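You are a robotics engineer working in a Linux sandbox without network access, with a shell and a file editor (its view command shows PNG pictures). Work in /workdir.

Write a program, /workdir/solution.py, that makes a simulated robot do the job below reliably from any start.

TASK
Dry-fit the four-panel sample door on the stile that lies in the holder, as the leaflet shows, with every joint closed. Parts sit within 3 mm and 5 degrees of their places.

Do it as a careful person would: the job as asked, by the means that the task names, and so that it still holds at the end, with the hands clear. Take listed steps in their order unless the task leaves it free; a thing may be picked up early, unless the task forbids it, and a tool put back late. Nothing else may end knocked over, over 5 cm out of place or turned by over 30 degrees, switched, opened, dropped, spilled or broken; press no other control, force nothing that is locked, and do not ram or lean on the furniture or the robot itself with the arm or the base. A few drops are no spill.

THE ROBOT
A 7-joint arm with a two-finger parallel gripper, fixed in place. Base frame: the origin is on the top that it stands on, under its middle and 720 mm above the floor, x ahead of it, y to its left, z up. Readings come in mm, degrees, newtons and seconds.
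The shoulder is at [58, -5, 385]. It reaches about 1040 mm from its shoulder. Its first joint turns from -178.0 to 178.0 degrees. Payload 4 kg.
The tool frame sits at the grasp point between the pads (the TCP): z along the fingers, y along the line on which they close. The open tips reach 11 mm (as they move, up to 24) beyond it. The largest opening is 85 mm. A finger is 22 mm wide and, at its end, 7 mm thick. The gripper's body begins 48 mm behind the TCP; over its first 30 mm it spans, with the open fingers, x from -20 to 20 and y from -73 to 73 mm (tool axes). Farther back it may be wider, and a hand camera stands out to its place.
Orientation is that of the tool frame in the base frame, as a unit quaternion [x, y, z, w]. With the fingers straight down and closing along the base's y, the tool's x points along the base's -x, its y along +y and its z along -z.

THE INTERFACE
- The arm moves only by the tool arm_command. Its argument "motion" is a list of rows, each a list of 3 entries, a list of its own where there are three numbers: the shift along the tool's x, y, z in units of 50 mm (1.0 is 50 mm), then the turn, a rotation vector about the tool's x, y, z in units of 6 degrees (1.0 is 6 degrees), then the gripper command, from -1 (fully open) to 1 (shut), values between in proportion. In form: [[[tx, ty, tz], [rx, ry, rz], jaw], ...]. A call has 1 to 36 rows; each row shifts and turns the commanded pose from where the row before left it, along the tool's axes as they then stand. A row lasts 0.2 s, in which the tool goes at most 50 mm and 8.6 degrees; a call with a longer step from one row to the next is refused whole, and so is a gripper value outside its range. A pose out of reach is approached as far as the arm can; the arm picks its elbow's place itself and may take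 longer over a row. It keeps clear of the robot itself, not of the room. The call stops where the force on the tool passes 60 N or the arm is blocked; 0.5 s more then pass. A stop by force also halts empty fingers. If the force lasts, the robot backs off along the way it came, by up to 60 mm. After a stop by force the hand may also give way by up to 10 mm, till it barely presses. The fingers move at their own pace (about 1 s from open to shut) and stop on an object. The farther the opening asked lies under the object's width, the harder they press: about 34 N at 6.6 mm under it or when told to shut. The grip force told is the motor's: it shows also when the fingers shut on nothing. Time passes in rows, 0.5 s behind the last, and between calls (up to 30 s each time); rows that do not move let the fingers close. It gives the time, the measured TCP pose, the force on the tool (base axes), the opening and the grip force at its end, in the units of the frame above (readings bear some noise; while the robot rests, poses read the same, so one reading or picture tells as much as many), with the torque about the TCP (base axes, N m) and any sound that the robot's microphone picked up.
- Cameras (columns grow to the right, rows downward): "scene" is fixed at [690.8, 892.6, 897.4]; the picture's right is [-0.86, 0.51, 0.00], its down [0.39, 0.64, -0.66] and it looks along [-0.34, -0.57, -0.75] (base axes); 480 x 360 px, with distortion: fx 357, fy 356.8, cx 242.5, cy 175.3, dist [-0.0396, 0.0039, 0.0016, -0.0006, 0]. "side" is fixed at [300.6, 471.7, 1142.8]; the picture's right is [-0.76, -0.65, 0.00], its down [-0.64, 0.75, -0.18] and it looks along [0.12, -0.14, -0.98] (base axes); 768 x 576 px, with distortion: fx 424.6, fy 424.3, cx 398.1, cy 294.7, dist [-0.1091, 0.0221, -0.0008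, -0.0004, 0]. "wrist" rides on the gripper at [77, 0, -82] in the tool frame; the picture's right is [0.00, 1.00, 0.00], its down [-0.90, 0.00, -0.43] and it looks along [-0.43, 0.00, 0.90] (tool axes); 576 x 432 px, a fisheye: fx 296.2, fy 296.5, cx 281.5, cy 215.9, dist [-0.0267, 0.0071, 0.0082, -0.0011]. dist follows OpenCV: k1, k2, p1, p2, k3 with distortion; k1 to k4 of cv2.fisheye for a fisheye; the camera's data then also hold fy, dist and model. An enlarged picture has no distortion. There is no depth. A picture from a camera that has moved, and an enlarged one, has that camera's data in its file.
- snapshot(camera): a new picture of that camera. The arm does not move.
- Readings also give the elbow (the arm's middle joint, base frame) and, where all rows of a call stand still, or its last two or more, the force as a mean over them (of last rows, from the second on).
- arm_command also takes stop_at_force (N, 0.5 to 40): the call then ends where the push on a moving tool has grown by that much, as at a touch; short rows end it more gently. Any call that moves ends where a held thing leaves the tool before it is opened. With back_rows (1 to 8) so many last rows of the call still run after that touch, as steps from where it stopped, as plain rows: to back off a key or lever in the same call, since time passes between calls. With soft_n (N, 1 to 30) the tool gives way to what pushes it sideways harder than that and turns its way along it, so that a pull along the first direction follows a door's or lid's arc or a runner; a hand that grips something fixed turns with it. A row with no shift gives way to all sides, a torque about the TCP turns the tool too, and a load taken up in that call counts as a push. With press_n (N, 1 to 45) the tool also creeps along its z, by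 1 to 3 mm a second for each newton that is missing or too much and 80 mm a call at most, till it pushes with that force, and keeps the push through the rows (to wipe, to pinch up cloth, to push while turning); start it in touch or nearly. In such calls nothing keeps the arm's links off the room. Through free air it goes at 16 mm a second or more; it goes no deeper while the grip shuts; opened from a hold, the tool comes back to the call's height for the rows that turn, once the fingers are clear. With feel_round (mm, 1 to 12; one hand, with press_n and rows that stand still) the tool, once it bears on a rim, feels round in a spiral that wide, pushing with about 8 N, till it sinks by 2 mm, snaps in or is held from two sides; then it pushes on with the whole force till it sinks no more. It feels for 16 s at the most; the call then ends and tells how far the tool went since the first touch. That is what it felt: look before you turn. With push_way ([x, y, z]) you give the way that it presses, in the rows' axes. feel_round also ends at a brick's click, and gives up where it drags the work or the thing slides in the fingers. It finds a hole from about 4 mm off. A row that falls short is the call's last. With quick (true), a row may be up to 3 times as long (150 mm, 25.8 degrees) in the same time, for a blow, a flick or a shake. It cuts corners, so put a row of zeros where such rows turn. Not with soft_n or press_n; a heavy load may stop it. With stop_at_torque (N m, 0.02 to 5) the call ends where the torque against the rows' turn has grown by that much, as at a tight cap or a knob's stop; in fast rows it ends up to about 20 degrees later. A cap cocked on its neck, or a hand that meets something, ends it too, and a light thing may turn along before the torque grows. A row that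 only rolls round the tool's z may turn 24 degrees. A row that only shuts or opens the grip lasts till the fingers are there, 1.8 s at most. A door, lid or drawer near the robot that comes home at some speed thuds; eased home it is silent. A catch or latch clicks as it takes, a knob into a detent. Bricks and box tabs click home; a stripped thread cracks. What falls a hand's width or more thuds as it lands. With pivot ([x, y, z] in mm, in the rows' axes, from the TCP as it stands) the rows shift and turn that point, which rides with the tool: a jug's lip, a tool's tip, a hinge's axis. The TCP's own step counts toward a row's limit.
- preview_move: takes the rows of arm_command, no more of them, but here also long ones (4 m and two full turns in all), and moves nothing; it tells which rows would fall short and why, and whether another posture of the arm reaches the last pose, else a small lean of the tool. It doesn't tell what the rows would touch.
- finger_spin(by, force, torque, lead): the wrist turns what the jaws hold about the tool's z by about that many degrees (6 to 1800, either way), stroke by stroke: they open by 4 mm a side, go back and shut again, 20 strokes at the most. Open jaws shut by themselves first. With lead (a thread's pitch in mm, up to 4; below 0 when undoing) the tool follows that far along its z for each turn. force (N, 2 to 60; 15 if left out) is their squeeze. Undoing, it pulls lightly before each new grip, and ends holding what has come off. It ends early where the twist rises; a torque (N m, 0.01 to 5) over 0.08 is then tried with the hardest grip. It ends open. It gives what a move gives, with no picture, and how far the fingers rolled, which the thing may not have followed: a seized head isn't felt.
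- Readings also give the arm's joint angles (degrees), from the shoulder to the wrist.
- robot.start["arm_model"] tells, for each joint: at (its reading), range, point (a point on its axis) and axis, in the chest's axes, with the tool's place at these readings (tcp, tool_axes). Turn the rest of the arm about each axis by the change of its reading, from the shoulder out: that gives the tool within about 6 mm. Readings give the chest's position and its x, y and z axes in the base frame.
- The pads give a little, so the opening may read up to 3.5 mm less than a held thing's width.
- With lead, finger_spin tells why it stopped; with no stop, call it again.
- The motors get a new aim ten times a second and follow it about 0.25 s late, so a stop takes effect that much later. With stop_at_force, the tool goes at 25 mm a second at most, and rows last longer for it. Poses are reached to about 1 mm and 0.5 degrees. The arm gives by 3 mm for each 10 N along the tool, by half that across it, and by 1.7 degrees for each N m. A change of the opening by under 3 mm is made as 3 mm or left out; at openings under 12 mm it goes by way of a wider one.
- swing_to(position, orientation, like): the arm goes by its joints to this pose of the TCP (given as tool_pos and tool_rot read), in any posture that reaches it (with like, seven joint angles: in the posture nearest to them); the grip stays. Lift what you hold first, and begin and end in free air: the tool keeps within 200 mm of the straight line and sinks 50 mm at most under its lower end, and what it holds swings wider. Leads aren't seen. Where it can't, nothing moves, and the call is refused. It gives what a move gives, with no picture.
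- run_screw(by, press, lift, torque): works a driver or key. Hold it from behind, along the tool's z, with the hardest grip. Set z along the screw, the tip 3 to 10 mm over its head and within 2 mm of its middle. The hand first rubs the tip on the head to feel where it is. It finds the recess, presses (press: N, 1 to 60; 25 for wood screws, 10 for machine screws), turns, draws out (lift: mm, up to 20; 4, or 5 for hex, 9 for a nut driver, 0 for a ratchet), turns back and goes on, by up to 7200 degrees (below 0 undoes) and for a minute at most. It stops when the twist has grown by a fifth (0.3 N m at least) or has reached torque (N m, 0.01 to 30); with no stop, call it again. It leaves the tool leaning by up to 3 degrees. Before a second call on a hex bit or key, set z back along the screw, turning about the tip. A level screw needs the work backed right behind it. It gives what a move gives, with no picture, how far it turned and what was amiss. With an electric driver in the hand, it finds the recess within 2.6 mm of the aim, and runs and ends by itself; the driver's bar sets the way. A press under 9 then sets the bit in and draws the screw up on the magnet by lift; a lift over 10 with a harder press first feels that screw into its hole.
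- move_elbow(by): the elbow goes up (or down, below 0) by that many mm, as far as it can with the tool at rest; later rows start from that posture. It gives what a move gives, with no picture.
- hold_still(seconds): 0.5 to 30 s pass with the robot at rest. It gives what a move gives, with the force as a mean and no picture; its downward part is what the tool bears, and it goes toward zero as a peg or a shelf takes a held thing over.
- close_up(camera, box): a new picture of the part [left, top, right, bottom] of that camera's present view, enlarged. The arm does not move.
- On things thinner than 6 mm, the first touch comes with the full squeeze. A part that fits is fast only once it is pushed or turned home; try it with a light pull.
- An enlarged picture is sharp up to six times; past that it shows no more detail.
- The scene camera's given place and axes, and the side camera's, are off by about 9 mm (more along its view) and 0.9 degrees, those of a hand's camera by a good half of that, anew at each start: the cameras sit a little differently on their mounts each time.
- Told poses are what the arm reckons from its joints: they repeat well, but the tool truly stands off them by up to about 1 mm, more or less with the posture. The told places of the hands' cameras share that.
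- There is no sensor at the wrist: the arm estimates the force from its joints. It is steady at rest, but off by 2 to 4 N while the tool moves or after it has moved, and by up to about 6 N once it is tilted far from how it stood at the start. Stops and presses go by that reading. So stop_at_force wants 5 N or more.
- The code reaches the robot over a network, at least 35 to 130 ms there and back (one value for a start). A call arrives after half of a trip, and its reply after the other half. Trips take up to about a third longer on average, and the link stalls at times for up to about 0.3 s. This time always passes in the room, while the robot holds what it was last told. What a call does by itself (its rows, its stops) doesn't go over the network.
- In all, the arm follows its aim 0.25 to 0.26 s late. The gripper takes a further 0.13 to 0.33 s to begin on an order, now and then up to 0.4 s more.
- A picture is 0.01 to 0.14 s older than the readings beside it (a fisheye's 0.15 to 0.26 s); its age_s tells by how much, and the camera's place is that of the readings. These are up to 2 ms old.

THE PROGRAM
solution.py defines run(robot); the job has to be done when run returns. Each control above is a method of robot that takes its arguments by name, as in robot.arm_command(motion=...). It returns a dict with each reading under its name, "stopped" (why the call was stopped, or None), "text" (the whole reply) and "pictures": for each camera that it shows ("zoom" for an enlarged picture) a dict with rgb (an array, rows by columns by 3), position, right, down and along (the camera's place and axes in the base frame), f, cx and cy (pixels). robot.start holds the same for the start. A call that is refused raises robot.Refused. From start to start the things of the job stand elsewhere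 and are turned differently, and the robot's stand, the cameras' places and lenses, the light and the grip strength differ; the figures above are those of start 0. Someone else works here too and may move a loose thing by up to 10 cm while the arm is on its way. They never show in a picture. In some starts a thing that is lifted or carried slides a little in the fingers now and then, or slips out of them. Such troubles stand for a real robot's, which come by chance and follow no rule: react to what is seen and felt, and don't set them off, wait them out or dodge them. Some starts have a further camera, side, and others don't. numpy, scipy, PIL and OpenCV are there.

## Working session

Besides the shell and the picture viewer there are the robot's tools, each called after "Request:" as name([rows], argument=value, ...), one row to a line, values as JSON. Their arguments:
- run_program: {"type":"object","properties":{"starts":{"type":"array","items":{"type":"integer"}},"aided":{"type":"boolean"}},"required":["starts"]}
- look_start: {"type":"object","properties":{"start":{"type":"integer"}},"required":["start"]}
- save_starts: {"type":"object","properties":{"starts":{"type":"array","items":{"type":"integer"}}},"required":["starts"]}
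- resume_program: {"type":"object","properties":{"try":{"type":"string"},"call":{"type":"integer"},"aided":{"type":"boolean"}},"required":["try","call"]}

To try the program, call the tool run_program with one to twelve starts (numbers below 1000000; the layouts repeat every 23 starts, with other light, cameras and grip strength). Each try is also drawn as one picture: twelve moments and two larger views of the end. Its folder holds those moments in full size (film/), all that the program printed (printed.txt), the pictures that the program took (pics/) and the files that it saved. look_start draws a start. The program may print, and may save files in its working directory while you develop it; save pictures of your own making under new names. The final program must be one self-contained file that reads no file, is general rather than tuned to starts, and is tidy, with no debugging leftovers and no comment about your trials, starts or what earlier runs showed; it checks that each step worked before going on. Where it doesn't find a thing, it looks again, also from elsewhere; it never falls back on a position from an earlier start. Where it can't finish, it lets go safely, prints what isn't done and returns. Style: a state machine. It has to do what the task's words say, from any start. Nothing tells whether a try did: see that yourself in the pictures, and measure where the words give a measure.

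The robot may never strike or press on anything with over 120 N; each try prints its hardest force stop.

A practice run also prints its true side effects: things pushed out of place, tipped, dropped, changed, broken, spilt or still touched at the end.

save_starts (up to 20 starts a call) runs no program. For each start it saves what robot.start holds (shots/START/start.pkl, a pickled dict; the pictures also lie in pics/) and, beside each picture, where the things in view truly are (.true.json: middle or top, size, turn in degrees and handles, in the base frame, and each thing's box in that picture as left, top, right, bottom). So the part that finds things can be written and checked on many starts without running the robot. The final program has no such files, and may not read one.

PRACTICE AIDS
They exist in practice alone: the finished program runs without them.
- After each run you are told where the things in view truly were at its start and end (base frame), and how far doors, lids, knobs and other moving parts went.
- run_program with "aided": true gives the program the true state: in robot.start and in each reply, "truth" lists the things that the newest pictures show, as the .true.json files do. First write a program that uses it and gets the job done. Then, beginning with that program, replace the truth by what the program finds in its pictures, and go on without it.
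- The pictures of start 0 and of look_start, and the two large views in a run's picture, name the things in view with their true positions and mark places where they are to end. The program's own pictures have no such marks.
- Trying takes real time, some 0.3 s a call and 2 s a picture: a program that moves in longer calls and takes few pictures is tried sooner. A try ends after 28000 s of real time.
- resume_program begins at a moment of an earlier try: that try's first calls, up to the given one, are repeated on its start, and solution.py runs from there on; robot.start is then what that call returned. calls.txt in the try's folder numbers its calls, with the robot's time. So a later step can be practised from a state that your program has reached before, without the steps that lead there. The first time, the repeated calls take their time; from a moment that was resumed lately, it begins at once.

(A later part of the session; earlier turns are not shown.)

Request:
run_program(starts=[172,173,174,175,176,177,178,179,180,181,182,183])

```text
start 172: the program ran to its end; ended at 916 s after 516 calls; force stops 0; side effects: none; picture: runs/062_start172/film.png
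truly, at the start (base frame, mm): door stile middle [372.0, 302.0, 20.0], turned 91.0 degrees; wide door rail middle [167.0, -107.0, 104.0], turned 103.0 degrees; lock rail middle [362.0, -60.0, 104.0], turned 103.0 degrees; narrow door rail middle [265.0, -83.0, 104.0], turned 103.0 degrees; short raised panel middle [410.0, 648.0, 47.0], turned 92.0 degrees; short raised panel middle [290.0, 644.0, 47.0], turned 92.0 degrees; short muntin middle [421.0, 382.0, 15.0], turned 91.0 degrees; long raised panel middle [350.0, 646.0, 47.0], turned 92.0 degrees; long raised panel middle [230.0, 642.0, 47.0], turned 92.0 degrees; long muntin middle [438.0, 186.0, 15.0], turned 87.0 degrees; door stile middle [265.0, 270.0, 32.0], turned 90.0 degrees; rail block middle [265.0, -83.0, 17.0], turned 103.0 degrees
truly, at the end (base frame, mm): door stile middle [266.0, 270.0, 212.0], turned 90.0 degrees; wide door rail middle [266.0, 100.0, 122.0], turned 90.0 degrees; lock rail middle [266.0, 255.0, 122.0], turned 90.0 degrees; narrow door rail middle [266.0, 450.0, 122.0], turned 90.0 degrees; short raised panel middle [266.0, 181.0, 164.0], turned -90.0 degrees; short raised panel middle [266.0, 180.0, 79.0], turned -90.0 degrees; short muntin middle [265.0, 180.0, 122.0], turned 90.0 degrees; long raised panel middle [266.0, 355.0, 164.0], turned -90.0 degrees; long raised panel middle [265.0, 355.0, 79.0], turned -90.0 degrees; long muntin middle [266.0, 355.0, 122.0], turned 90.0 degrees; door stile middle [265.0, 270.0, 32.0], turned 90.0 degrees
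The door is fitted, with every joint closed.

start 173: the program ran to its end; ended at 2652 s after 1150 calls; force stops 0; side effects: pd panel short1 on the floor; picture: runs/062_start173/film.png
truly, at the start (base frame, mm): door stile middle [360.0, 143.0, 20.0], turned 87.0 degrees; wide door rail middle [152.0, -158.0, 104.0], turned 95.0 degrees; lock rail middle [351.0, -142.0, 104.0], turned 95.0 degrees; narrow door rail middle [252.0, -150.0, 104.0], turned 95.0 degrees; short raised panel middle [359.0, 631.0, 47.0], turned 107.0 degrees; short raised panel middle [244.0, 595.0, 47.0], turned 107.0 degrees; short muntin middle [434.0, 364.0, 15.0], turned 82.0 degrees; long raised panel middle [302.0, 613.0, 47.0], turned 107.0 degrees; long raised panel middle [187.0, 577.0, 47.0], turned 107.0 degrees; long muntin middle [441.0, 165.0, 15.0], turned 92.0 degrees; door stile middle [265.0, 220.0, 32.0], turned 90.0 degrees; leaflet middle [-49.0, 463.0, 133.0], turned 91.0 degrees; panel stand middle [273.0, 604.0, 10.0], turned 107.0 degrees
truly, at the end (base frame, mm): door stile middle [360.0, 143.0, 20.0], turned 87.0 degrees; wide door rail middle [265.0, 50.0, 122.0], turned 90.0 degrees; lock rail middle [265.0, 205.0, 122.0], turned 90.0 degrees; narrow door rail middle [265.0, 400.0, 122.0], turned 90.0 degrees; short raised panel middle [265.0, 131.0, 79.0], turned 90.0 degrees; short raised panel middle [1129.0, -697.0, -712.0], turned 149.0 degrees; short muntin middle [265.0, 131.0, 122.0], turned 90.0 degrees; long raised panel middle [265.0, 305.0, 164.0], turned 90.0 degrees; long raised panel middle [265.0, 306.0, 79.0], turned -90.0 degrees; long muntin middle [266.0, 306.0, 122.0], turned 90.0 degrees; door stile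 middle [265.0, 220.0, 32.0], turned 90.0 degrees; rail block middle [252.0, -150.0, 17.0], turned 95.0 degrees
CARRY: the arm stopped short: stopped in row 5: the held thing left the tool; the commanded pose is now the measured one
CARRY: the arm stopped short: it could not follow
CARRY: the arm stopped short: it could not follow
CARRY: the arm stopped short: it could not follow
CARRY: the arm stopped short: it could not follow
SET_DOWN: the arm stopped short: stopped in row 17: the arm was blocked (upper arm on something outside); the commanded pose is now the measured one
CARRY: the arm stopped short: it could not follow
CARRY: the arm stopped short: it could not follow
CARRY: the arm stopped short: it could not follow
SET_DOWN: the arm stopped short: stopped in row 7: the held thing left the tool; the commanded pose is now the measured one
Not done, still to fit: short panel (step 5), top stile (step 6).

start 174: the program ran to its end; ended at 1004 s after 546 calls; force stops 0; side effects: none; picture: runs/062_start174/film.png
truly, at the start (base frame, mm): door stile middle [377.0, 279.0, 20.0], turned 91.0 degrees; wide door rail middle [210.0, -42.0, 104.0], turned 58.0 degrees; lock rail middle [380.0, -149.0, 104.0], turned 58.0 degrees; narrow door rail middle [295.0, -96.0, 104.0], turned 58.0 degrees; short raised panel middle [349.0, 687.0, 47.0], turned 120.0 degrees; short raised panel middle [245.0, 627.0, 47.0], turned 120.0 degrees; short muntin middle [441.0, 361.0, 15.0], turned 82.0 degrees; long raised panel middle [297.0, 657.0, 47.0], turned 120.0 degrees; long raised panel middle [194.0, 597.0, 47.0], turned 120.0 degrees; long muntin middle [434.0, 178.0, 15.0], turned 96.0 degrees; door stile middle [265.0, 270.0, 32.0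], turned 90.0 degrees; panel stand middle [271.0, 642.0, 10.0], turned 120.0 degrees
truly, at the end (base frame, mm): door stile middle [266.0, 270.0, 212.0], turned 90.0 degrees; wide door rail middle [266.0, 100.0, 122.0], turned 90.0 degrees; lock rail middle [265.0, 256.0, 122.0], turned 90.0 degrees; narrow door rail middle [265.0, 451.0, 122.0], turned 90.0 degrees; short raised panel middle [265.0, 180.0, 79.0], turned -90.0 degrees; short raised panel middle [266.0, 180.0, 164.0], turned -90.0 degrees; short muntin middle [266.0, 180.0, 122.0], turned 90.0 degrees; long raised panel middle [265.0, 356.0, 164.0], turned -90.0 degrees; long raised panel middle [265.0, 356.0, 79.0], turned -90.0 degrees; long muntin middle [265.0, 356.0, 122.0], turned 90.0 degrees; door stile middle [265.0, 270.0, 32.0], turned 90.0 degrees
The door is fitted, with every joint closed.

start 175: the program ran to its end; ended at 952 s after 539 calls; force stops 0; side effects: none; picture: runs/062_start175/film.png
truly, at the start (base frame, mm): door stile middle [358.0, 236.0, 20.0], turned 88.0 degrees; wide door rail middle [211.0, -116.0, 104.0], turned 107.0 degrees; lock rail middle [402.0, -56.0, 104.0], turned 107.0 degrees; narrow door rail middle [307.0, -86.0, 104.0], turned 107.0 degrees; short raised panel middle [330.0, 613.0, 47.0], turned 60.0 degrees; short raised panel middle [226.0, 673.0, 47.0], turned 60.0 degrees; short muntin middle [443.0, 441.0, 15.0], turned 89.0 degrees; long raised panel middle [278.0, 643.0, 47.0], turned 60.0 degrees; long raised panel middle [174.0, 703.0, 47.0], turned 60.0 degrees; long muntin middle [420.0, 173.0, 15.0], turned 92.0 degrees; door stile middle [265.0, 270.0, 32.0], turned 90.0 degrees
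truly, at the end (base frame, mm): door stile middle [265.0, 271.0, 212.0], turned 90.0 degrees; wide door rail middle [265.0, 101.0, 122.0], turned 90.0 degrees; lock rail middle [265.0, 256.0, 122.0], turned 90.0 degrees; narrow door rail middle [265.0, 451.0, 122.0], turned 90.0 degrees; short raised panel middle [265.0, 181.0, 164.0], turned -90.0 degrees; short raised panel middle [265.0, 181.0, 79.0], turned -90.0 degrees; short muntin middle [265.0, 182.0, 122.0], turned 90.0 degrees; long raised panel middle [265.0, 356.0, 164.0], turned 90.0 degrees; long raised panel middle [265.0, 356.0, 79.0], turned -90.0 degrees; long muntin middle [265.0, 356.0, 122.0], turned 90.0 degrees; door stile middle [265.0, 271.0, 32.0], turned 90.0 degrees
The door is fitted, with every joint closed.

start 176: the program ran to its end; ended at 900 s after 522 calls; force stops 0; side effects: none; picture: runs/062_start176/film.png
truly, at the start (base frame, mm): door stile middle [354.0, 298.0, 20.0], turned 91.0 degrees; wide door rail middle [167.0, -73.0, 104.0], turned 83.0 degrees; lock rail middle [366.0, -96.0, 104.0], turned 83.0 degrees; narrow door rail middle [266.0, -84.0, 104.0], turned 83.0 degrees; short raised panel middle [392.0, 653.0, 47.0], turned 92.0 degrees; short raised panel middle [272.0, 649.0, 47.0], turned 92.0 degrees; short muntin middle [425.0, 358.0, 15.0], turned 81.0 degrees; long raised panel middle [332.0, 651.0, 47.0], turned 92.0 degrees; long raised panel middle [212.0, 647.0, 47.0], turned 92.0 degrees; long muntin middle [425.0, 194.0, 15.0], turned 98.0 degrees; door stile middle [265.0, 270.0, 32.0], turned 90.0 degrees; leaflet middle [-69.0, 583.0, 133.0], turned 100.0 degrees; panel stand middle [302.0, 650.0, 10.0],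 turned 92.0 degrees
truly, at the end (base frame, mm): door stile middle [266.0, 270.0, 212.0], turned 90.0 degrees; wide door rail middle [265.0, 100.0, 122.0], turned 90.0 degrees; lock rail middle [265.0, 255.0, 122.0], turned 90.0 degrees; narrow door rail middle [265.0, 450.0, 122.0], turned 90.0 degrees; short raised panel middle [265.0, 180.0, 164.0], turned -90.0 degrees; short raised panel middle [265.0, 180.0, 79.0], turned -90.0 degrees; short muntin middle [265.0, 179.0, 122.0], turned 90.0 degrees; long raised panel middle [265.0, 354.0, 79.0], turned -90.0 degrees; long raised panel middle [265.0, 355.0, 164.0], turned 90.0 degrees; long muntin middle [265.0, 355.0, 122.0], turned 90.0 degrees; door stile middle [265.0, 270.0, 32.0], turned 90.0 degrees
The door is fitted, with every joint closed.

start 177: the program ran to its end; ended at 906 s after 508 calls; force stops 0; side effects: none; picture: runs/062_start177/film.png
truly, at the start (base frame, mm): door stile middle [359.0, 266.0, 20.0], turned 93.0 degrees; wide door rail middle [184.0, -48.0, 104.0], turned 94.0 degrees; lock rail middle [384.0, -32.0, 104.0], turned 94.0 degrees; narrow door rail middle [284.0, -40.0, 104.0], turned 94.0 degrees; short raised panel middle [408.0, 574.0, 47.0], turned 69.0 degrees; short raised panel middle [296.0, 618.0, 47.0], turned 69.0 degrees; short muntin middle [437.0, 380.0, 15.0], turned 89.0 degrees; long raised panel middle [352.0, 596.0, 47.0], turned 69.0 degrees; long raised panel middle [240.0, 639.0, 47.0], turned 69.0 degrees; long muntin middle [429.0, 220.0, 15.0], turned 97.0 degrees; door stile middle [265.0, 270.0, 32.0], turned 90.0 degrees; panel stand middle [324.0, 607.0, 10.0], turned 69.0 degrees; leaflet middle [-49.0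, 559.0, 133.0], turned 102.0 degrees
truly, at the end (base frame, mm): door stile middle [265.0, 270.0, 212.0], turned 90.0 degrees; wide door rail middle [265.0, 100.0, 122.0], turned 90.0 degrees; lock rail middle [265.0, 255.0, 122.0], turned 90.0 degrees; narrow door rail middle [265.0, 450.0, 122.0], turned 90.0 degrees; short raised panel middle [265.0, 179.0, 164.0], turned -90.0 degrees; short raised panel middle [265.0, 179.0, 79.0], turned -90.0 degrees; short muntin middle [265.0, 180.0, 122.0], turned 90.0 degrees; long raised panel middle [265.0, 355.0, 79.0], turned -90.0 degrees; long raised panel middle [265.0, 355.0, 164.0], turned 90.0 degrees; long muntin middle [265.0, 356.0, 122.0], turned 90.0 degrees; door stile middle [265.0, 270.0, 32.0], turned 90.0 degrees
The door is fitted, with every joint closed.

start 178: the program ran to its end; ended at 891 s after 501 calls; force stops 0; side effects: none; picture: runs/062_start178/film.png
truly, at the start (base frame, mm): door stile middle [353.0, 302.0, 20.0], turned 90.0 degrees; wide door rail middle [168.0, -41.0, 104.0], turned 74.0 degrees; lock rail middle [360.0, -96.0, 104.0], turned 74.0 degrees; narrow door rail middle [264.0, -68.0, 104.0], turned 74.0 degrees; short raised panel middle [362.0, 678.0, 47.0], turned 116.0 degrees; short raised panel middle [254.0, 625.0, 47.0], turned 116.0 degrees; short muntin middle [424.0, 457.0, 15.0], turned 96.0 degrees; long raised panel middle [308.0, 651.0, 47.0], turned 116.0 degrees; long raised panel middle [200.0, 598.0, 47.0], turned 116.0 degrees; long muntin middle [418.0, 231.0, 15.0], turned 76.0 degrees; door stile middle [265.0, 270.0, 32.0], turned 90.0 degrees; leaflet middle [34.0, 518.0, 133.0], turned 92.0 degrees
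truly, at the end (base frame, mm): door stile middle [266.0, 271.0, 212.0], turned 90.0 degrees; wide door rail middle [265.0, 101.0, 122.0], turned 90.0 degrees; lock rail middle [265.0, 256.0, 122.0], turned 90.0 degrees; narrow door rail middle [265.0, 451.0, 122.0], turned 90.0 degrees; short raised panel middle [265.0, 181.0, 164.0], turned -90.0 degrees; short raised panel middle [265.0, 181.0, 79.0], turned -90.0 degrees; short muntin middle [265.0, 181.0, 122.0], turned 90.0 degrees; long raised panel middle [265.0, 355.0, 164.0], turned -90.0 degrees; long raised panel middle [265.0, 356.0, 79.0], turned -90.0 degrees; long muntin middle [265.0, 356.0, 122.0], turned 90.0 degrees; door stile middle [265.0, 270.0, 32.0], turned 90.0 degrees
The door is fitted, with every joint closed.

start 179: the program ran to its end; ended at 912 s after 517 calls; force stops 0; side effects: none; picture: runs/062_start179/film.png
truly, at the start (base frame, mm): door stile middle [362.0, 281.0, 20.0], turned 89.0 degrees; wide door rail middle [178.0, -59.0, 104.0], turned 68.0 degrees; lock rail middle [363.0, -135.0, 104.0], turned 68.0 degrees; narrow door rail middle [271.0, -97.0, 104.0], turned 68.0 degrees; short raised panel middle [327.0, 591.0, 47.0], turned 91.0 degrees; short raised panel middle [207.0, 588.0, 47.0], turned 91.0 degrees; short muntin middle [442.0, 438.0, 15.0], turned 93.0 degrees; long raised panel middle [267.0, 590.0, 47.0], turned 91.0 degrees; long raised panel middle [147.0, 587.0, 47.0], turned 91.0 degrees; long muntin middle [427.0, 236.0, 15.0], turned 92.0 degrees; door stile middle [265.0, 270.0, 32.0], turned 90.0 degrees; leaflet middle [-34.0, 470.0, 133.0], turned 94.0 degrees; panel stand middle [237.0, 589.0, 10.0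], turned 91.0 degrees
truly, at the end (base frame, mm): door stile middle [265.0, 270.0, 212.0], turned 90.0 degrees; wide door rail middle [266.0, 100.0, 122.0], turned 90.0 degrees; lock rail middle [265.0, 255.0, 122.0], turned 90.0 degrees; narrow door rail middle [265.0, 450.0, 122.0], turned 90.0 degrees; short raised panel middle [265.0, 179.0, 164.0], turned -90.0 degrees; short raised panel middle [265.0, 180.0, 79.0], turned -90.0 degrees; short muntin middle [265.0, 180.0, 122.0], turned 90.0 degrees; long raised panel middle [265.0, 355.0, 79.0], turned -90.0 degrees; long raised panel middle [265.0, 355.0, 164.0], turned 90.0 degrees; long muntin middle [265.0, 355.0, 122.0], turned 90.0 degrees; door stile middle [265.0, 270.0, 32.0], turned 90.0 degrees
The door is fitted, with every joint closed.

start 180: the program ran to its end; ended at 924 s after 507 calls; force stops 0; side effects: none; picture: runs/062_start180/film.png
truly, at the start (base frame, mm): door stile middle [375.0, 299.0, 20.0], turned 90.0 degrees; wide door rail middle [217.0, -71.0, 104.0], turned 74.0 degrees; lock rail middle [410.0, -125.0, 104.0], turned 74.0 degrees; narrow door rail middle [314.0, -98.0, 104.0], turned 74.0 degrees; short raised panel middle [336.0, 639.0, 47.0], turned 91.0 degrees; short raised panel middle [216.0, 638.0, 47.0], turned 91.0 degrees; short muntin middle [426.0, 405.0, 15.0], turned 82.0 degrees; long raised panel middle [276.0, 639.0, 47.0], turned 91.0 degrees; long raised panel middle [156.0, 637.0, 47.0], turned 91.0 degrees; long muntin middle [428.0, 193.0, 15.0], turned 82.0 degrees; door stile middle [265.0, 270.0, 32.0], turned 90.0 degrees; leaflet middle [-71.0, 517.0, 133.0], turned 91.0 degrees; panel stand middle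 [246.0, 638.0, 10.0], turned 91.0 degrees
truly, at the end (base frame, mm): door stile middle [265.0, 271.0, 212.0], turned 90.0 degrees; wide door rail middle [265.0, 101.0, 122.0], turned 90.0 degrees; lock rail middle [265.0, 256.0, 122.0], turned 90.0 degrees; narrow door rail middle [265.0, 451.0, 122.0], turned 90.0 degrees; short raised panel middle [265.0, 181.0, 164.0], turned -90.0 degrees; short raised panel middle [265.0, 180.0, 79.0], turned -90.0 degrees; short muntin middle [265.0, 181.0, 122.0], turned 90.0 degrees; long raised panel middle [265.0, 355.0, 164.0], turned 90.0 degrees; long raised panel middle [265.0, 356.0, 79.0], turned -90.0 degrees; long muntin middle [265.0, 356.0, 122.0], turned 90.0 degrees; door stile middle [265.0, 270.0, 32.0], turned 90.0 degrees
The door is fitted, with every joint closed.

start 181: the program ran to its end; ended at 929 s after 524 calls; force stops 0; side effects: none; picture: runs/062_start181/film.png
truly, at the start (base frame, mm): door stile middle [361.0, 327.0, 20.0], turned 92.0 degrees; wide door rail middle [185.0, -27.0, 104.0], turned 85.0 degrees; lock rail middle [384.0, -43.0, 104.0], turned 85.0 degrees; narrow door rail middle [284.0, -35.0, 104.0], turned 85.0 degrees; short raised panel middle [336.0, 627.0, 47.0], turned 78.0 degrees; short raised panel middle [219.0, 652.0, 47.0], turned 78.0 degrees; short muntin middle [431.0, 437.0, 15.0], turned 79.0 degrees; long raised panel middle [277.0, 640.0, 47.0], turned 78.0 degrees; long raised panel middle [160.0, 665.0, 47.0], turned 78.0 degrees; long muntin middle [425.0, 185.0, 15.0], turned 96.0 degrees; door stile middle [265.0, 270.0, 32.0], turned 90.0 degrees; leaflet middle [-24.0, 612.0, 133.0], turned 84.0 degrees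; panel stand middle [248.0, 646.0, 10.0], turned 78.0 degrees
truly, at the end (base frame, mm): door stile middle [266.0, 271.0, 212.0], turned 90.0 degrees; wide door rail middle [266.0, 100.0, 122.0], turned 90.0 degrees; lock rail middle [265.0, 255.0, 122.0], turned 90.0 degrees; narrow door rail middle [265.0, 450.0, 122.0], turned 90.0 degrees; short raised panel middle [265.0, 181.0, 79.0], turned -90.0 degrees; short raised panel middle [266.0, 180.0, 164.0], turned -90.0 degrees; short muntin middle [266.0, 180.0, 122.0], turned 90.0 degrees; long raised panel middle [265.0, 355.0, 79.0], turned -90.0 degrees; long raised panel middle [265.0, 355.0, 164.0], turned 90.0 degrees; long muntin middle [266.0, 356.0, 122.0], turned 90.0 degrees; door stile middle [265.0, 270.0, 32.0], turned 90.0 degrees
The door is fitted, with every joint closed.

start 182: the program ran to its end; ended at 934 s after 534 calls; force stops 0; side effects: none; picture: runs/062_start182/film.png
truly, at the start (base frame, mm): door stile middle [357.0, 252.0, 20.0], turned 90.0 degrees; wide door rail middle [206.0, -33.0, 104.0], turned 87.0 degrees; lock rail middle [406.0, -44.0, 104.0], turned 87.0 degrees; narrow door rail middle [306.0, -38.0, 104.0], turned 87.0 degrees; short raised panel middle [335.0, 621.0, 47.0], turned 62.0 degrees; short raised panel middle [229.0, 678.0, 47.0], turned 62.0 degrees; short muntin middle [409.0, 321.0, 15.0], turned 86.0 degrees; long raised panel middle [282.0, 650.0, 47.0], turned 62.0 degrees; long raised panel middle [176.0, 707.0, 47.0], turned 62.0 degrees; long muntin middle [415.0, 137.0, 15.0], turned 96.0 degrees; door stile middle [265.0, 270.0, 32.0], turned 90.0 degrees
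truly, at the end (base frame, mm): door stile middle [265.0, 270.0, 212.0], turned 90.0 degrees; wide door rail middle [265.0, 100.0, 122.0], turned 90.0 degrees; lock rail middle [265.0, 255.0, 122.0], turned 90.0 degrees; narrow door rail middle [265.0, 450.0, 122.0], turned 90.0 degrees; short raised panel middle [265.0, 180.0, 79.0], turned -90.0 degrees; short raised panel middle [265.0, 180.0, 164.0], turned -90.0 degrees; short muntin middle [265.0, 181.0, 122.0], turned 90.0 degrees; long raised panel middle [265.0, 355.0, 164.0], turned -90.0 degrees; long raised panel middle [265.0, 355.0, 79.0], turned -90.0 degrees; long muntin middle [265.0, 355.0, 122.0], turned 90.0 degrees; door stile middle [265.0, 270.0, 32.0], turned 90.0 degrees
The door is fitted, with every joint closed.

start 183: the program ran to its end; ended at 1002 s after 564 calls; force stops 0; side effects: none; picture: runs/062_start183/film.png
truly, at the start (base frame, mm): door stile middle [360.0, 216.0, 20.0], turned 88.0 degrees; wide door rail middle [170.0, -187.0, 104.0], turned 117.0 degrees; lock rail middle [349.0, -97.0, 104.0], turned 117.0 degrees; narrow door rail middle [259.0, -142.0, 104.0], turned 117.0 degrees; short raised panel middle [408.0, 574.0, 47.0], turned 77.0 degrees; short raised panel middle [291.0, 602.0, 47.0], turned 77.0 degrees; short muntin middle [433.0, 307.0, 15.0], turned 100.0 degrees; long raised panel middle [350.0, 588.0, 47.0], turned 77.0 degrees; long raised panel middle [233.0, 616.0, 47.0], turned 77.0 degrees; long muntin middle [434.0, 76.0, 15.0], turned 86.0 degrees; door stile middle [265.0, 220.0, 32.0], turned 90.0 degrees; leaflet middle [61.0, 510.0, 133.0], turned 90.0 degrees; panel stand middle [321.0, 595.0, 10.0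], turned 77.0 degrees
truly, at the end (base frame, mm): door stile middle [265.0, 221.0, 212.0], turned 90.0 degrees; wide door rail middle [265.0, 51.0, 122.0], turned 90.0 degrees; lock rail middle [265.0, 206.0, 122.0], turned 90.0 degrees; narrow door rail middle [265.0, 400.0, 122.0], turned 90.0 degrees; short raised panel middle [265.0, 131.0, 79.0], turned -90.0 degrees; short raised panel middle [265.0, 131.0, 164.0], turned -90.0 degrees; short muntin middle [265.0, 130.0, 122.0], turned 90.0 degrees; long raised panel middle [265.0, 306.0, 164.0], turned 90.0 degrees; long raised panel middle [265.0, 306.0, 79.0], turned -90.0 degrees; long muntin middle [265.0, 305.0, 122.0], turned 90.0 degrees; door stile middle [265.0, 220.0, 32.0], turned 90.0 degrees
The door is fitted, with every joint closed.
```

View /workdir/runs/062_start173/film.png

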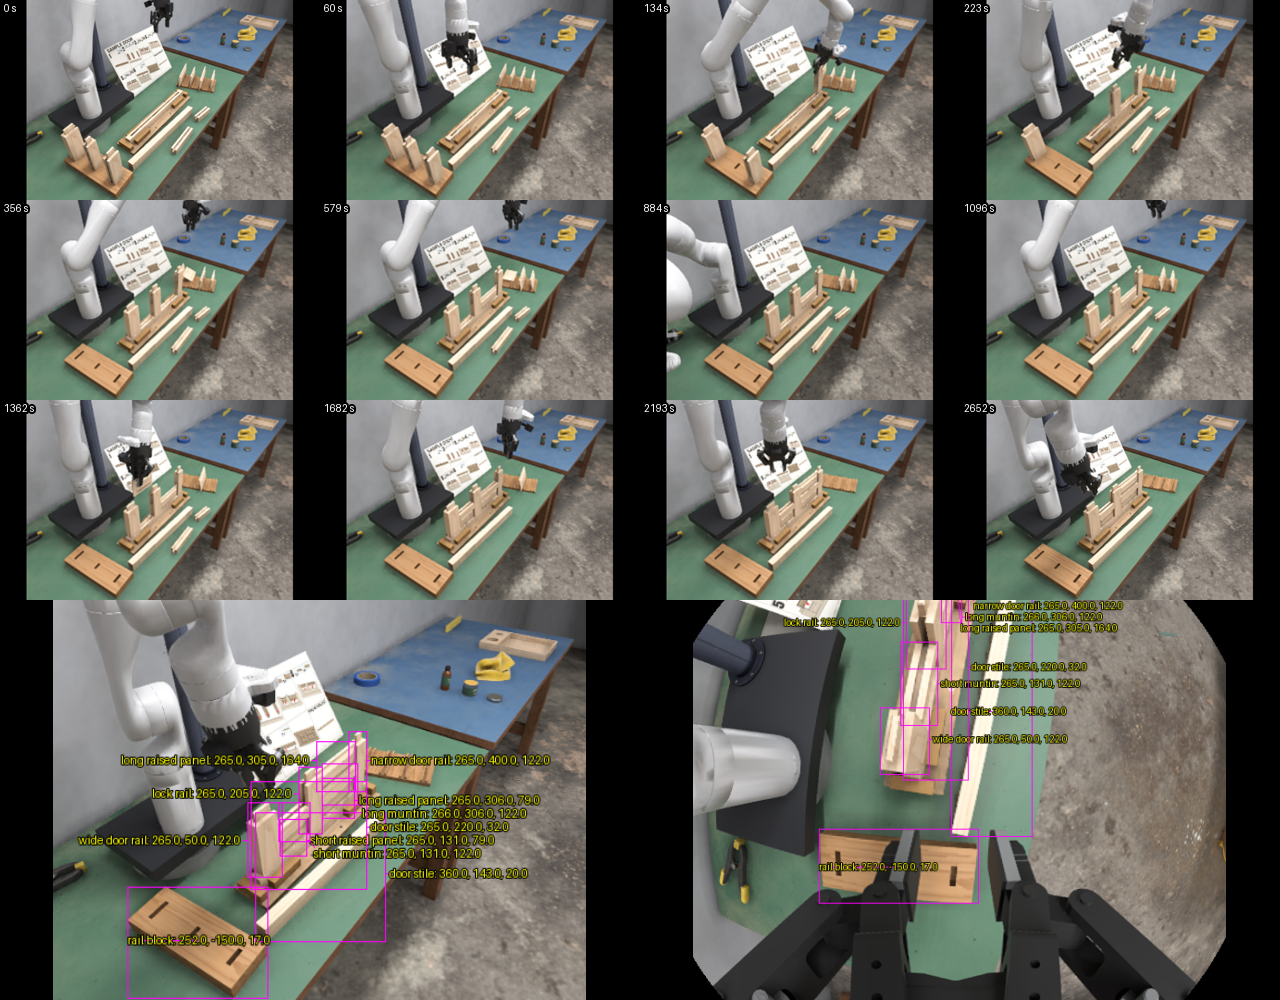

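```bash
cd /workdir && ls runs/062_start173 && ls runs/062_start173/pics | wc -l && wc -l runs/062_start173/calls.txt && sed -n 1,5p runs/062_start173/calls.txt | cut -c1-300 && grep -n -i "stop\|block\|left the" runs/062_start173/calls.txt | cut -c1-250 | head -40
```

```text
calls.txt
film
film.png
pics
printed.txt
solution.py
668
1150 runs/062_start173/calls.txt
1 0.1 s snapshot
2 2.6 s arm_command
3 7.1 s arm_command
4 19.1 s swing_to
5 20.5 s arm_command
```

```bash
cd /workdir && sed -n 1080,1500p solution.py
```

```text
        frame = self.placed(lens, camera).frame(points, margin)
        return self.placed(View(self.robot.close_up(camera=camera, box=frame)["pictures"]["zoom"]), camera)

    def placed(self, view, camera):
        """The view with its camera's true pose, and with the hand in its way."""
        view.pose = self.anchors.get(camera, np.eye(4)) @ view.told @ self.mounts.get(camera, np.eye(4))
        view.hand = self.pose
        view.blockers = [(hand_shape(round(self.opening), with_camera=camera != "wrist"), self.pose, 1.0)]
        return view


# ----------------------------------------------------------------------------
# The parts of the door and where things are on the bench
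# ----------------------------------------------------------------------------

HALF_TURNS = [np.eye(4), spin(x=180), spin(z=180), spin(y=180)]
TURNED_OVER = {0: spin(z=180), 2: spin(x=180)}      # swaps the sides at the two ends of an axis
UPRIGHT, ON_END, ON_SIDE = np.eye(4), spin(y=90), spin(x=90)
cost_of = operator.attrgetter("cost")


@dataclasses.dataclass(eq=False)
class Grip:
    """The tool in a part's frame, and the part's axis and width between the fingers."""
    cost: float
    pose: np.ndarray
    axis: int
    width: float

    def holds(self, opening):
        return self.width - 4.5 < opening < self.width + 2.5

    def opening(self, extra=0.0):
        """An opening that leaves the fingers well clear of the part."""
        return min(self.width + (24 if self.width > 35 else 16) + extra, Arm.FULL_OPENING)


@dataclasses.dataclass(eq=False)
class Place:
    """The seat, a slot or a spot: a level frame under a part, and the part's pose in that frame."""
    cost: float
    kind: str
    site: np.ndarray
    rest: np.ndarray

    @property
    def target(self):
        return self.site @ self.rest


class Part:
    """A piece of the door, with its seat in the frame of the stile in the holder."""

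    def __init__(self, step, kind, size, shape, x, z):
        self.step, self.kind, self.size, self.shape = step, kind, size, shape
        self.name = f"{size} {kind} (step {step})"
        self.seat = shift(x, 0, z)
        self.tenoned = kind in ("rail", "stile")
        self.twins = HALF_TURNS[:1 if kind == "stile" else 2 if size in ("wide", "narrow") else 4]
        self.gates = self.find_gates()
        self.clear = self.gates[0] + (0 if self.tenoned else TENON)     # the height at which it clears the door
        self.last = None        # its pose in the base frame when that was last known
        self.known = False
        self.held = None        # its pose in the tool frame, while it is in the fingers
        self.astray = False     # it no longer stands as it was laid out
        self.fitted = False
        self.failures = []      # tool poses from which taking it did not work out

    @property
    def pose(self):
        return self.last if self.known else None

    @pose.setter
    def pose(self, pose):
        self.known = pose is not None
        self.last = pose if self.known else self.last

    def find_gates(self):
        """The heights over its seat at which it has to find an opening."""
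        if self.tenoned:
            return [TENON, TENON - GROOVE_DEPTH]
        shoulder = STILE_HEIGHT / 2 + RAIL - self.seat[2, 3] - self.shape.low[2]
        return [shoulder] + [shoulder - GROOVE_DEPTH] * (self.kind == "muntin")

    def change_places(self, other):
        """Let two pieces of the same shape stand for each other."""
        self.pose, self.astray, other.pose, other.astray = other.pose, other.astray, self.pose, self.astray

    def has_failed(self, tool):
        """Whether taking it from about this pose has gone wrong more than once."""
        twists = [between(tool, failure) for failure in self.failures]
        return sum(norm(twist[:3]) < 15 and norm(twist[3:]) < 12 for twist in twists) > 1

    def turn_in(self, fit):
        """The half turn that sets a fit right, if the part has one groove and that shows on its other side."""
        across, doubt = {"wide": (0, 2), "narrow": (0, 2), "top": (2, 8)}.get(self.size, (None, None))
        return TURNED_OVER[across] if doubt and groove_evidence(fit, across) < -doubt else None

    def pose_in(self, fit):
        turn = self.turn_in(fit)
        return fit.pose if turn is None else fit.pose @ turn

    def likeliest(self, pose):
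        """The pose or its reverse, end for end: the one in which the ends have moved less since they were seen."""
        ends = np.outer((-1, 1), (self.shape.high[0], 0, 0))
        return min((pose, pose @ spin(z=180)), key=lambda end: norm(apply(end, ends) - apply(self.last, ends)).sum())

    def resting(self, turn):
        """Its pose over a level frame on which it rests, turned so."""
        return raised(turn, -apply(turn, self.shape.corners())[:, 2].min())

    def settled(self, pose):
        """The nearest pose in which it lies flat on the bench."""
        up = pose[:3, np.abs(pose[2, :3]).argmax()]
        lean = np.degrees(np.cross(up * np.sign(up[2]), (0, 0, 1)))
        return shift(*pose[:2, 3]) @ self.resting(spin(*lean) @ shift(*-pose[:3, 3]) @ pose)

    def fitting_grips(self):
        """Ways to hold it while it goes into the door."""
        if self.kind == "rail":
            return [Grip((lean + 28) / 5, shift(z=RAIL / 2 - 12) @ hand_down(side, lean), 0, RAIL_WIDTH[self.size])
                    for lean in (-28, -18, -8, 4) for side in (-90, 90)] + self.any_grips()
        half, width = self.shape.high[0], 2 * self.shape.high[1]
        tips = self.shape.high[2] - {"panel": 32, "muntin": 21, "stile": 27}[self.kind]
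        grips = []
        for lean, x in itertools.product((0, 10, 15, 20, 25, 30, -12), (0, 15, 24, 31, 38, 45)):
            if x <= (0 if self.kind == "stile" else half - 24):
                pose = shift(x, 0, tips) @ hand_down(0, lean) @ shift(z=-finger_reach(width))
                end_hidden = apply(pose, HAND_CAMERA)[0] < half + 8
                cost = abs(lean) / 8 + x / 20 + 3 * end_hidden
                grips += [Grip(cost, turn @ pose, 1, width) for turn in (UPRIGHT, spin(z=180))]
        return grips

    def sides(self):
        """(closing axis, depth axis, frame) for each side to take it from; frames have x along it and z outward."""
        units, long = np.eye(3), int(self.shape.high.argmax())
        ends = (1, -1) if self.kind == "stile" else (1,)
        for axis, side, end in itertools.product({0, 1, 2} - {long}, (1, -1), ends):
            deep, frame = 3 - long - axis, np.eye(4)
            x, z = end * units[long], side * units[deep]
            frame[:3, :3] = np.column_stack([x, np.cross(z, x), z])
            yield axis, deep, frame

    def any_grips(self):
        """Ways to hold it across either of its narrow sides, from square over it to straight at its end."""
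        half, grips = self.shape.high, []
        farthest = min(half.max() - 32, 48)
        for (axis, deep, frame), lean, along in itertools.product(self.sides(), (0, 15, 30, 45, 55, 62, 75, 90),
                                                                  (0, 0.5, 1)):
            over_bench = 2 + 11.5 * np.sin(np.radians(lean)) * (lean < 70) - half[deep]
            deepest = max(half[deep] - 32, over_bench)
            for shallow in (0, 7) if deepest + 13 <= half[deep] and self.kind != "panel" else (0,):
                grips += grips_at(frame @ shift(along * farthest, 0, deepest + shallow), lean, axis, 2 * half[axis],
                                  10 + 2 * abs(along - lean / 62) + shallow / 2)
        return grips

    def slight_grips(self):
        """Ways to get some hold of it among other things: anywhere along it, by a mere edge or by a tenon."""
        half, grips = self.shape.high, []
        farthest = {"rail": RAIL / 2 - 8, "stile": 80}.get(self.kind, half.max() - 16)
        for axis, deep, frame in self.sides():
            by_rim = self.kind == "panel" and axis == 1
            holds = [(along, half[deep], TONGUE if by_rim else 2 * half[axis], depth)
                     for along in np.linspace(0, farthest, 5) for depth in ((9,) if by_rim else (9, 14, 22))]
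            if self.kind == "rail":
                tongue = (half[0] - 9, TONGUE / 2)
                holds += [(RAIL / 2 + 13.5, tongue[deep], 2 * tongue[axis], depth) for depth in (10, 14, 20)]
            for (along, top, width, depth), lean in itertools.product(holds, (0, 20, -20, 40)):
                grips += grips_at(frame @ shift(along, 0, top - depth), lean, axis, width,
                                  28 + along / 20 + abs(lean) / 20 - depth / 3)
        return grips


def grips_at(tips, lean, axis, width, cost):
    """The two grips, with the camera on either side, that have the finger tips at this frame."""
    return [Grip(cost, tips @ spin(y=lean) @ hand_down(camera) @ shift(z=-finger_reach(width)), axis, width)
            for camera in (0, 180)]


def door_parts():
    """The parts in the order of the leaflet's steps."""
    floor = STILE_HEIGHT / 2 - GROOVE_DEPTH
    core = MUNTIN_HEIGHT - 2 * GROOVE_DEPTH
    parts = [Part(2, "rail", name, RAILS[name], x, (STILE_HEIGHT + RAIL) / 2)
             for name, x in reversed(RAIL_PLACE.items())]
    for step, kind, shapes, z in ((3, "panel", PANELS, floor + PANEL_HEIGHT / 2),
                                  (4, "muntin", MUNTINS, floor + PANEL_HEIGHT + core / 2),
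                                  (5, "panel", PANELS, floor + core + 1.5 * PANEL_HEIGHT)):
        parts += [Part(step, kind, bay, shapes[bay], x, z) for bay, x in BAY_PLACE.items()]
    return parts + [Part(6, "stile", "top", TOP_STILE, 0, STILE_HEIGHT + RAIL)]


class Bench:
    """What is known of the things on the bench."""

    ON_BENCH = (4, 4, 1.5, 0.2, 0.2, 2)         # how far off the first guess of a pose may be
    IN_SLOT = (1.5, 1.5, 1, 0.7, 0.7, 0.7)

    def __init__(self):
        self.parts = door_parts()
        self.door = None
        self.calibrated = False
        self.fixtures = {ROBOT_PLATE: np.eye(4)}
        self.survey = None
        self.level = None       # the cells of the survey where a part could be put down

    def things(self, *without):
        """Shapes and poses of all that is known, without some parts or shapes."""
        known = list(self.fixtures.items())
        if self.door is not None:
            known += [(STILE, self.door), (HOLDER, at_height(self.door, 0))]
        known += [(p.shape, p.pose) for p in self.parts if p.pose is not None and p not in without]
        return [(shape, pose) for shape, pose in known if shape not in without]

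    def near(self, point, *without, within=260):
        return [(shape, pose) for shape, pose in self.things(*without)
                if shape.distance(apply(inverse(pose), [point]))[0] < within]

    def rails(self):
        return [part for part in self.parts if part.kind == "rail"]

    def loose(self):
        return [part for part in self.parts if not part.fitted]

    def laid_out(self, kind):
        return [part for part in self.loose() if part.kind == kind and not part.astray]

    def way_in(self, part):
        """Shapes and poses that fill the room which a part needs over its seat."""
        return [(part.shape, raised(self.door @ part.seat, up)) for up in np.arange(0, part.clear + 40, 20)]

    def in_the_way(self, part, things, within):
        """The other loose parts that are within some distance of (shape, pose) things, the nearest first."""
        gaps = {other: clearance(other.shape, other.pose, things, within + 1) for other in self.loose()
                if other is not part and other.pose is not None}
        return sorted((other for other in gaps if gaps[other] < within), key=gaps.get)

    # -- finding things as they are laid out

    def find_door(self, views, middle):
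        """Find the stile in the holder, and which way round it lies."""
        for _, holder in Survey(views, middle, 400).candidates(HOLDER_OUTLINE, 3):
            stile = raised(holder, STILE_TOP - STILE_HEIGHT / 2)
            fits = [Fit([view], STILE_IN_HOLDER, stile, (6, 6, 5, 0.5, 0.5, 1)) for view in views]
            fits = [Fit(fit.views, STILE, fit.pose, (1.5, 1.5, 1.5, 0.3, 0.3, 0.3), [(HOLDER, holder)]) for fit in fits]
            fits = [fit for fit in fits if fit.score > 0.85 and fit.count > 300]
            darker = sum(mortise_contrast(fit.views[0], fit.pose) for fit in fits)
            if abs(darker) > 20:
                x, y, _ = np.mean([fit.pose[:3, 3] for fit in fits], 0)
                self.door = shift(x, y, STILE_TOP - STILE_HEIGHT / 2) @ spin(z=yaw_of(holder) + 180 * (darker < 0))
                return True
        return False

    def find_loose_parts(self, views):
        """Find the parts that stand in their racks or on the bench; those that are gone have no pose."""
        self.survey = survey = Survey(views, self.door[:3, 3], 700)
        self.fixtures[LEAFLET] = find_leaflet(survey)
        for shape, pose in self.things(*self.loose(), BLOCK, STAND):
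            survey.claim(shape, pose)
        before = {part: part.pose for part in self.loose() if not part.astray}
        for part in before:
            part.pose = None
        for part in self.loose():
            if part.pose is not None and self.in_sight(part.shape, part.pose):
                fit = Fit(views, part.shape, part.pose, np.repeat((2, 1), 3), self.near(part.pose[:3, 3], part))
                part.pose = None if fit.score < 0.55 else part.pose
        self.find_rack("rail", BLOCK, BLOCK_OUTLINE, [shift(0, y, 34 - TENON) for y in BLOCK_SLOTS])
        self.find_rack("panel", STAND, STAND_OUTLINE, [shift(0, y, SLOT_FLOOR) for y in STAND_SLOTS])
        flat = self.laid_out("stile") + self.laid_out("muntin")[::-1]
        for part in flat:
            outline, least = (STILE_OUTLINE, 0.65) if part.kind == "stile" else (MUNTIN_OUTLINE[part.size], 0.75)
            places = [self.along_door(pose) @ part.resting(UPRIGHT) for _, pose in survey.candidates(outline, 12)
                      if survey.stands_free(part.shape, pose)]
            part.pose = self.best_place(part.shape, before[part], places[:4], least)
        for part, pose in before.items():
            if part.pose is None and pose is not None and not self.in_sight(part.shape, pose):
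                part.pose = pose
        self.level = survey.bare | survey.cover([(p.shape, p.pose) for p in flat if p.pose is not None], margin=4)

    def in_sight(self, shape, pose):
        """Whether the survey shows enough of a place to tell if a thing is there."""
        others = self.near(pose[:3, 3], shape)
        return sum(len(Probe(view, shape, pose, others, 1).index) for view in self.survey.views) > len(shape.points) / 4

    def find_rack(self, kind, rack, outline, slots):
        places = [pose for _, pose in self.survey.candidates(outline, 3)]
        pose = self.best_place(rack, self.fixtures.pop(rack, None), places, 0.55)
        if pose is not None:
            self.fixtures[rack] = pose
            self.share_out(self.laid_out(kind), [pose @ slot for slot in slots])

    def along_door(self, pose):
        """The pose, turned end for end if its x runs against that of the door."""
        return pose @ spin(z=180 * opposed(pose, self.door))

    def best_place(self, shape, before, places, least):
        """The place that shows the shape most surely, or where it was before if that is out of sight."""
        if before is not None and not self.in_sight(shape, before):
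            return before
        fits = [Fit(self.survey.views, shape, pose, self.ON_BENCH, self.near(pose[:3, 3]))
                for pose in [before] + places if pose is not None and self.in_sight(shape, pose)]
        best = max(fits, key=lambda fit: (fit.score + fit.support[:2].min() - 0.8) * np.sqrt(fit.count), default=None)
        if best is None or best.score < least:
            return None
        self.survey.claim(shape, best.pose)
        return best.pose

    def share_out(self, parts, slots):
        """Tell which of the parts stands in which slot of a rack."""
        if not parts:
            return
        fits = {shape: [Fit(self.survey.views, shape, raised(slot, shape.high[2]), self.IN_SLOT, self.near(slot[:3, 3]))
                        for slot in slots] for shape in {part.shape for part in parts}}
        scores = np.array([[(fit.score + fit.support[0]) / 2 for fit in fits[part.shape]] for part in parts])
        for i, j in zip(*linear_sum_assignment(-scores)):
            shape, pose = parts[i].shape, fits[parts[i].shape][j].pose
            if scores[i, j] > 0.68 and not self.in_the_way(parts[i], [(shape, pose)], -3):
                parts[i].pose = pose

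    # -- finding a part that lies anyhow

    def guess_fallen(self, part, survey, count, close_ups=(), searched=()):
        """Poses of a part that would account for the wood that shows where none should."""
        racks = [(shape, pose) for shape, pose in self.things() if shape in (HOLDER, BLOCK, STAND)]
        others = [(shape, pose) for shape, pose in self.things() if shape in (LEAFLET, ROBOT_PLATE)]
        parts = self.things(part, HOLDER, *self.fixtures)
        maps = wood_maps(survey, parts, racks, others + [(ROBOT_POSTS, np.eye(4))])
        hull = Hull(survey, maps, self.things(part) + [(COLUMN, shift(*place[:2])) for place in searched])
        return hull.search(part.shape, count, [Contours(view) for view in close_ups])

    def find_fallen(self, part, views, middle):
        """Find a part in close pictures of a place, trying it with each of its sides up."""
        guesses = views and self.guess_fallen(part, Survey(views + self.survey.views, middle, 450), 3, views)
        if not guesses:
            return
        long = np.eye(3)[part.shape.high.argmax()]
        rolls = {"panel": (0,), "muntin": (0, 90)}.get(part.kind, (0, 90, 180, 270)[:8 // max(len(part.twins), 2)])
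        others = self.near(guesses[0][:3, 3], part)
        fits = [Fit(views, part.shape, guess @ spin(*(roll * long)), np.r_[4, 4, 4, 2.5 + 4 * long], others)
                for guess in guesses for roll in rolls]
        best = max(fits, key=lambda fit: (fit.score - 0.5) * fit.count)
        best = Fit(views, part.shape, best.pose, np.r_[2, 2, 2, 1 + long], others)
        if best.score > 0.65 and best.support[:3].min() > 0.57 and self.could_rest(part, best.pose):
            pose = part.pose_in(best)
            if part.kind == "stile":
                pose = self.along_door(pose) if part.last is None else part.likeliest(pose)
            part.pose, part.astray = pose, True

    def could_rest(self, part, pose):
        """Whether a part in this pose would be borne by something, and not be sunk into the bench or other parts."""
        lowest = apply(pose, part.shape.points)[:, 2].min()
        door, body = self.things(*self.loose(), *self.fixtures), apply(pose, part.shape.body(300))
        buried = sum(shape.holds(apply(inverse(place), body)).mean()
                     for shape, place in self.things(part, *self.fixtures))
        borne = min(lowest, clearance(part.shape, pose, self.things(part), 12)) < 12
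        return borne and buried < 0.3 and min(lowest, clearance(part.shape, pose, door)) > -5

    # -- where a part can be put

    def seats(self, part):
        rest = part.resting(UPRIGHT)
        site = self.door @ part.seat @ inverse(rest)
        return [Place(0, "seat", site @ spin(z=yaw), rest) for yaw in (0, 180)[:1 + (len(part.twins) == 4)]]

    def parking_places(self, part):
        """Slots and spots in which the part would rest safely."""
        in_slots, on_spots = {"rail": ((), (ON_SIDE, ON_END)),
                              "panel": ((UPRIGHT, ON_END), (ON_SIDE, UPRIGHT)),
                              "muntin": ((ON_END,), (UPRIGHT, ON_SIDE)),
                              "stile": ((), (UPRIGHT, ON_END, ON_SIDE))}[part.kind]
        places = [Place(0, "slot", self.fixtures[STAND] @ shift(0, y, SLOT_FLOOR), part.resting(turn))
                  for turn in in_slots for y in STAND_SLOTS if STAND in self.fixtures]
        places = [place for place in places if clearance(part.shape, place.target, self.things(part, STAND)) > 5]
        for turn in on_spots:
            rest = part.resting(turn)
            corner = np.abs(apply(turn, part.shape.high))
            tippy = 3 * corner[2] / corner.min()
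            places += [Place(cost + tippy, "spot", site, rest) for cost, site in self.free_spots(corner)]
        return [Place(place.cost, place.kind, place.site, part.resting(place.rest @ turn))
                for place in sorted(places, key=cost_of) for turn in HALF_TURNS]

    def is_safe(self, pose):
        """Whether a thing with its middle here is well in from the edge of the bench."""
        ring = pose[:3, 3] + [apply(spin(z=yaw), (90, 0, 0)) for yaw in range(0, 360, 45)]
        columns, rows = np.clip(self.survey.cells(ring), 0, len(self.level) - 1).T
        return self.survey.bench[rows, columns].all()

    def free_spots(self, corner):
        """(cost, level frame) of bare spots that hold a rectangle with this corner."""
        survey = self.survey
        taken = survey.cover([(p.shape, p.pose) for p in self.parts if p.pose is not None and p.held is None])
        room = survey.CELL * cv2.distanceTransform((self.level & ~taken).astype(np.uint8), cv2.DIST_L2, 5)
        middles = survey.grid[::4, ::4][room[::4, ::4] > 20]
        outline = np.array(list(itertools.product(*[np.linspace(-1, 1, 9)] * 2, [0]))) * np.abs(corner)
        spots = []
        for yaw in yaw_of(self.door) + np.arange(0, 180, 30):
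            cells = np.clip(survey.cells(middles[:, None] + apply(spin(z=yaw), outline)[:, :2]), 0, len(room) - 1)
            margins = room[cells[..., 1], cells[..., 0]].min(1)
            costs = np.where(margins > 10, np.abs(norm(middles) - 450) / 60 + np.maximum(45 - margins, 0) / 8, np.inf)
            for _ in range(4):
                if costs.min(initial=np.inf) < np.inf:
                    middle = middles[costs.argmin()]
                    spots.append((costs.min(), shift(*middle) @ spin(z=yaw)))
                    costs[norm(middles - middle) < 110] = np.inf
        return spots


def mortise_contrast(view, stile):
    """How much darker the groove is where only this way round would have mortises."""
    x = np.r_[np.linspace(-166, -152, 6), np.linspace(-28, -4, 10)]
    points = [apply(stile, np.column_stack([side * x, 0 * x, 0 * x + 12])) for side in (1, -1)]
    seen = view.sees(points[0], []) & view.sees(points[1], [])
    if not seen.any():
        return 0.0
    mortise, groove = (view.sample(view.project(p[seen]), 0.7).mean() for p in points)
    return float(groove - mortise)


def groove_evidence(fit, across):
    """Above zero if a part's one groove shows on the side where its fit has it, below zero if on the other.
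```

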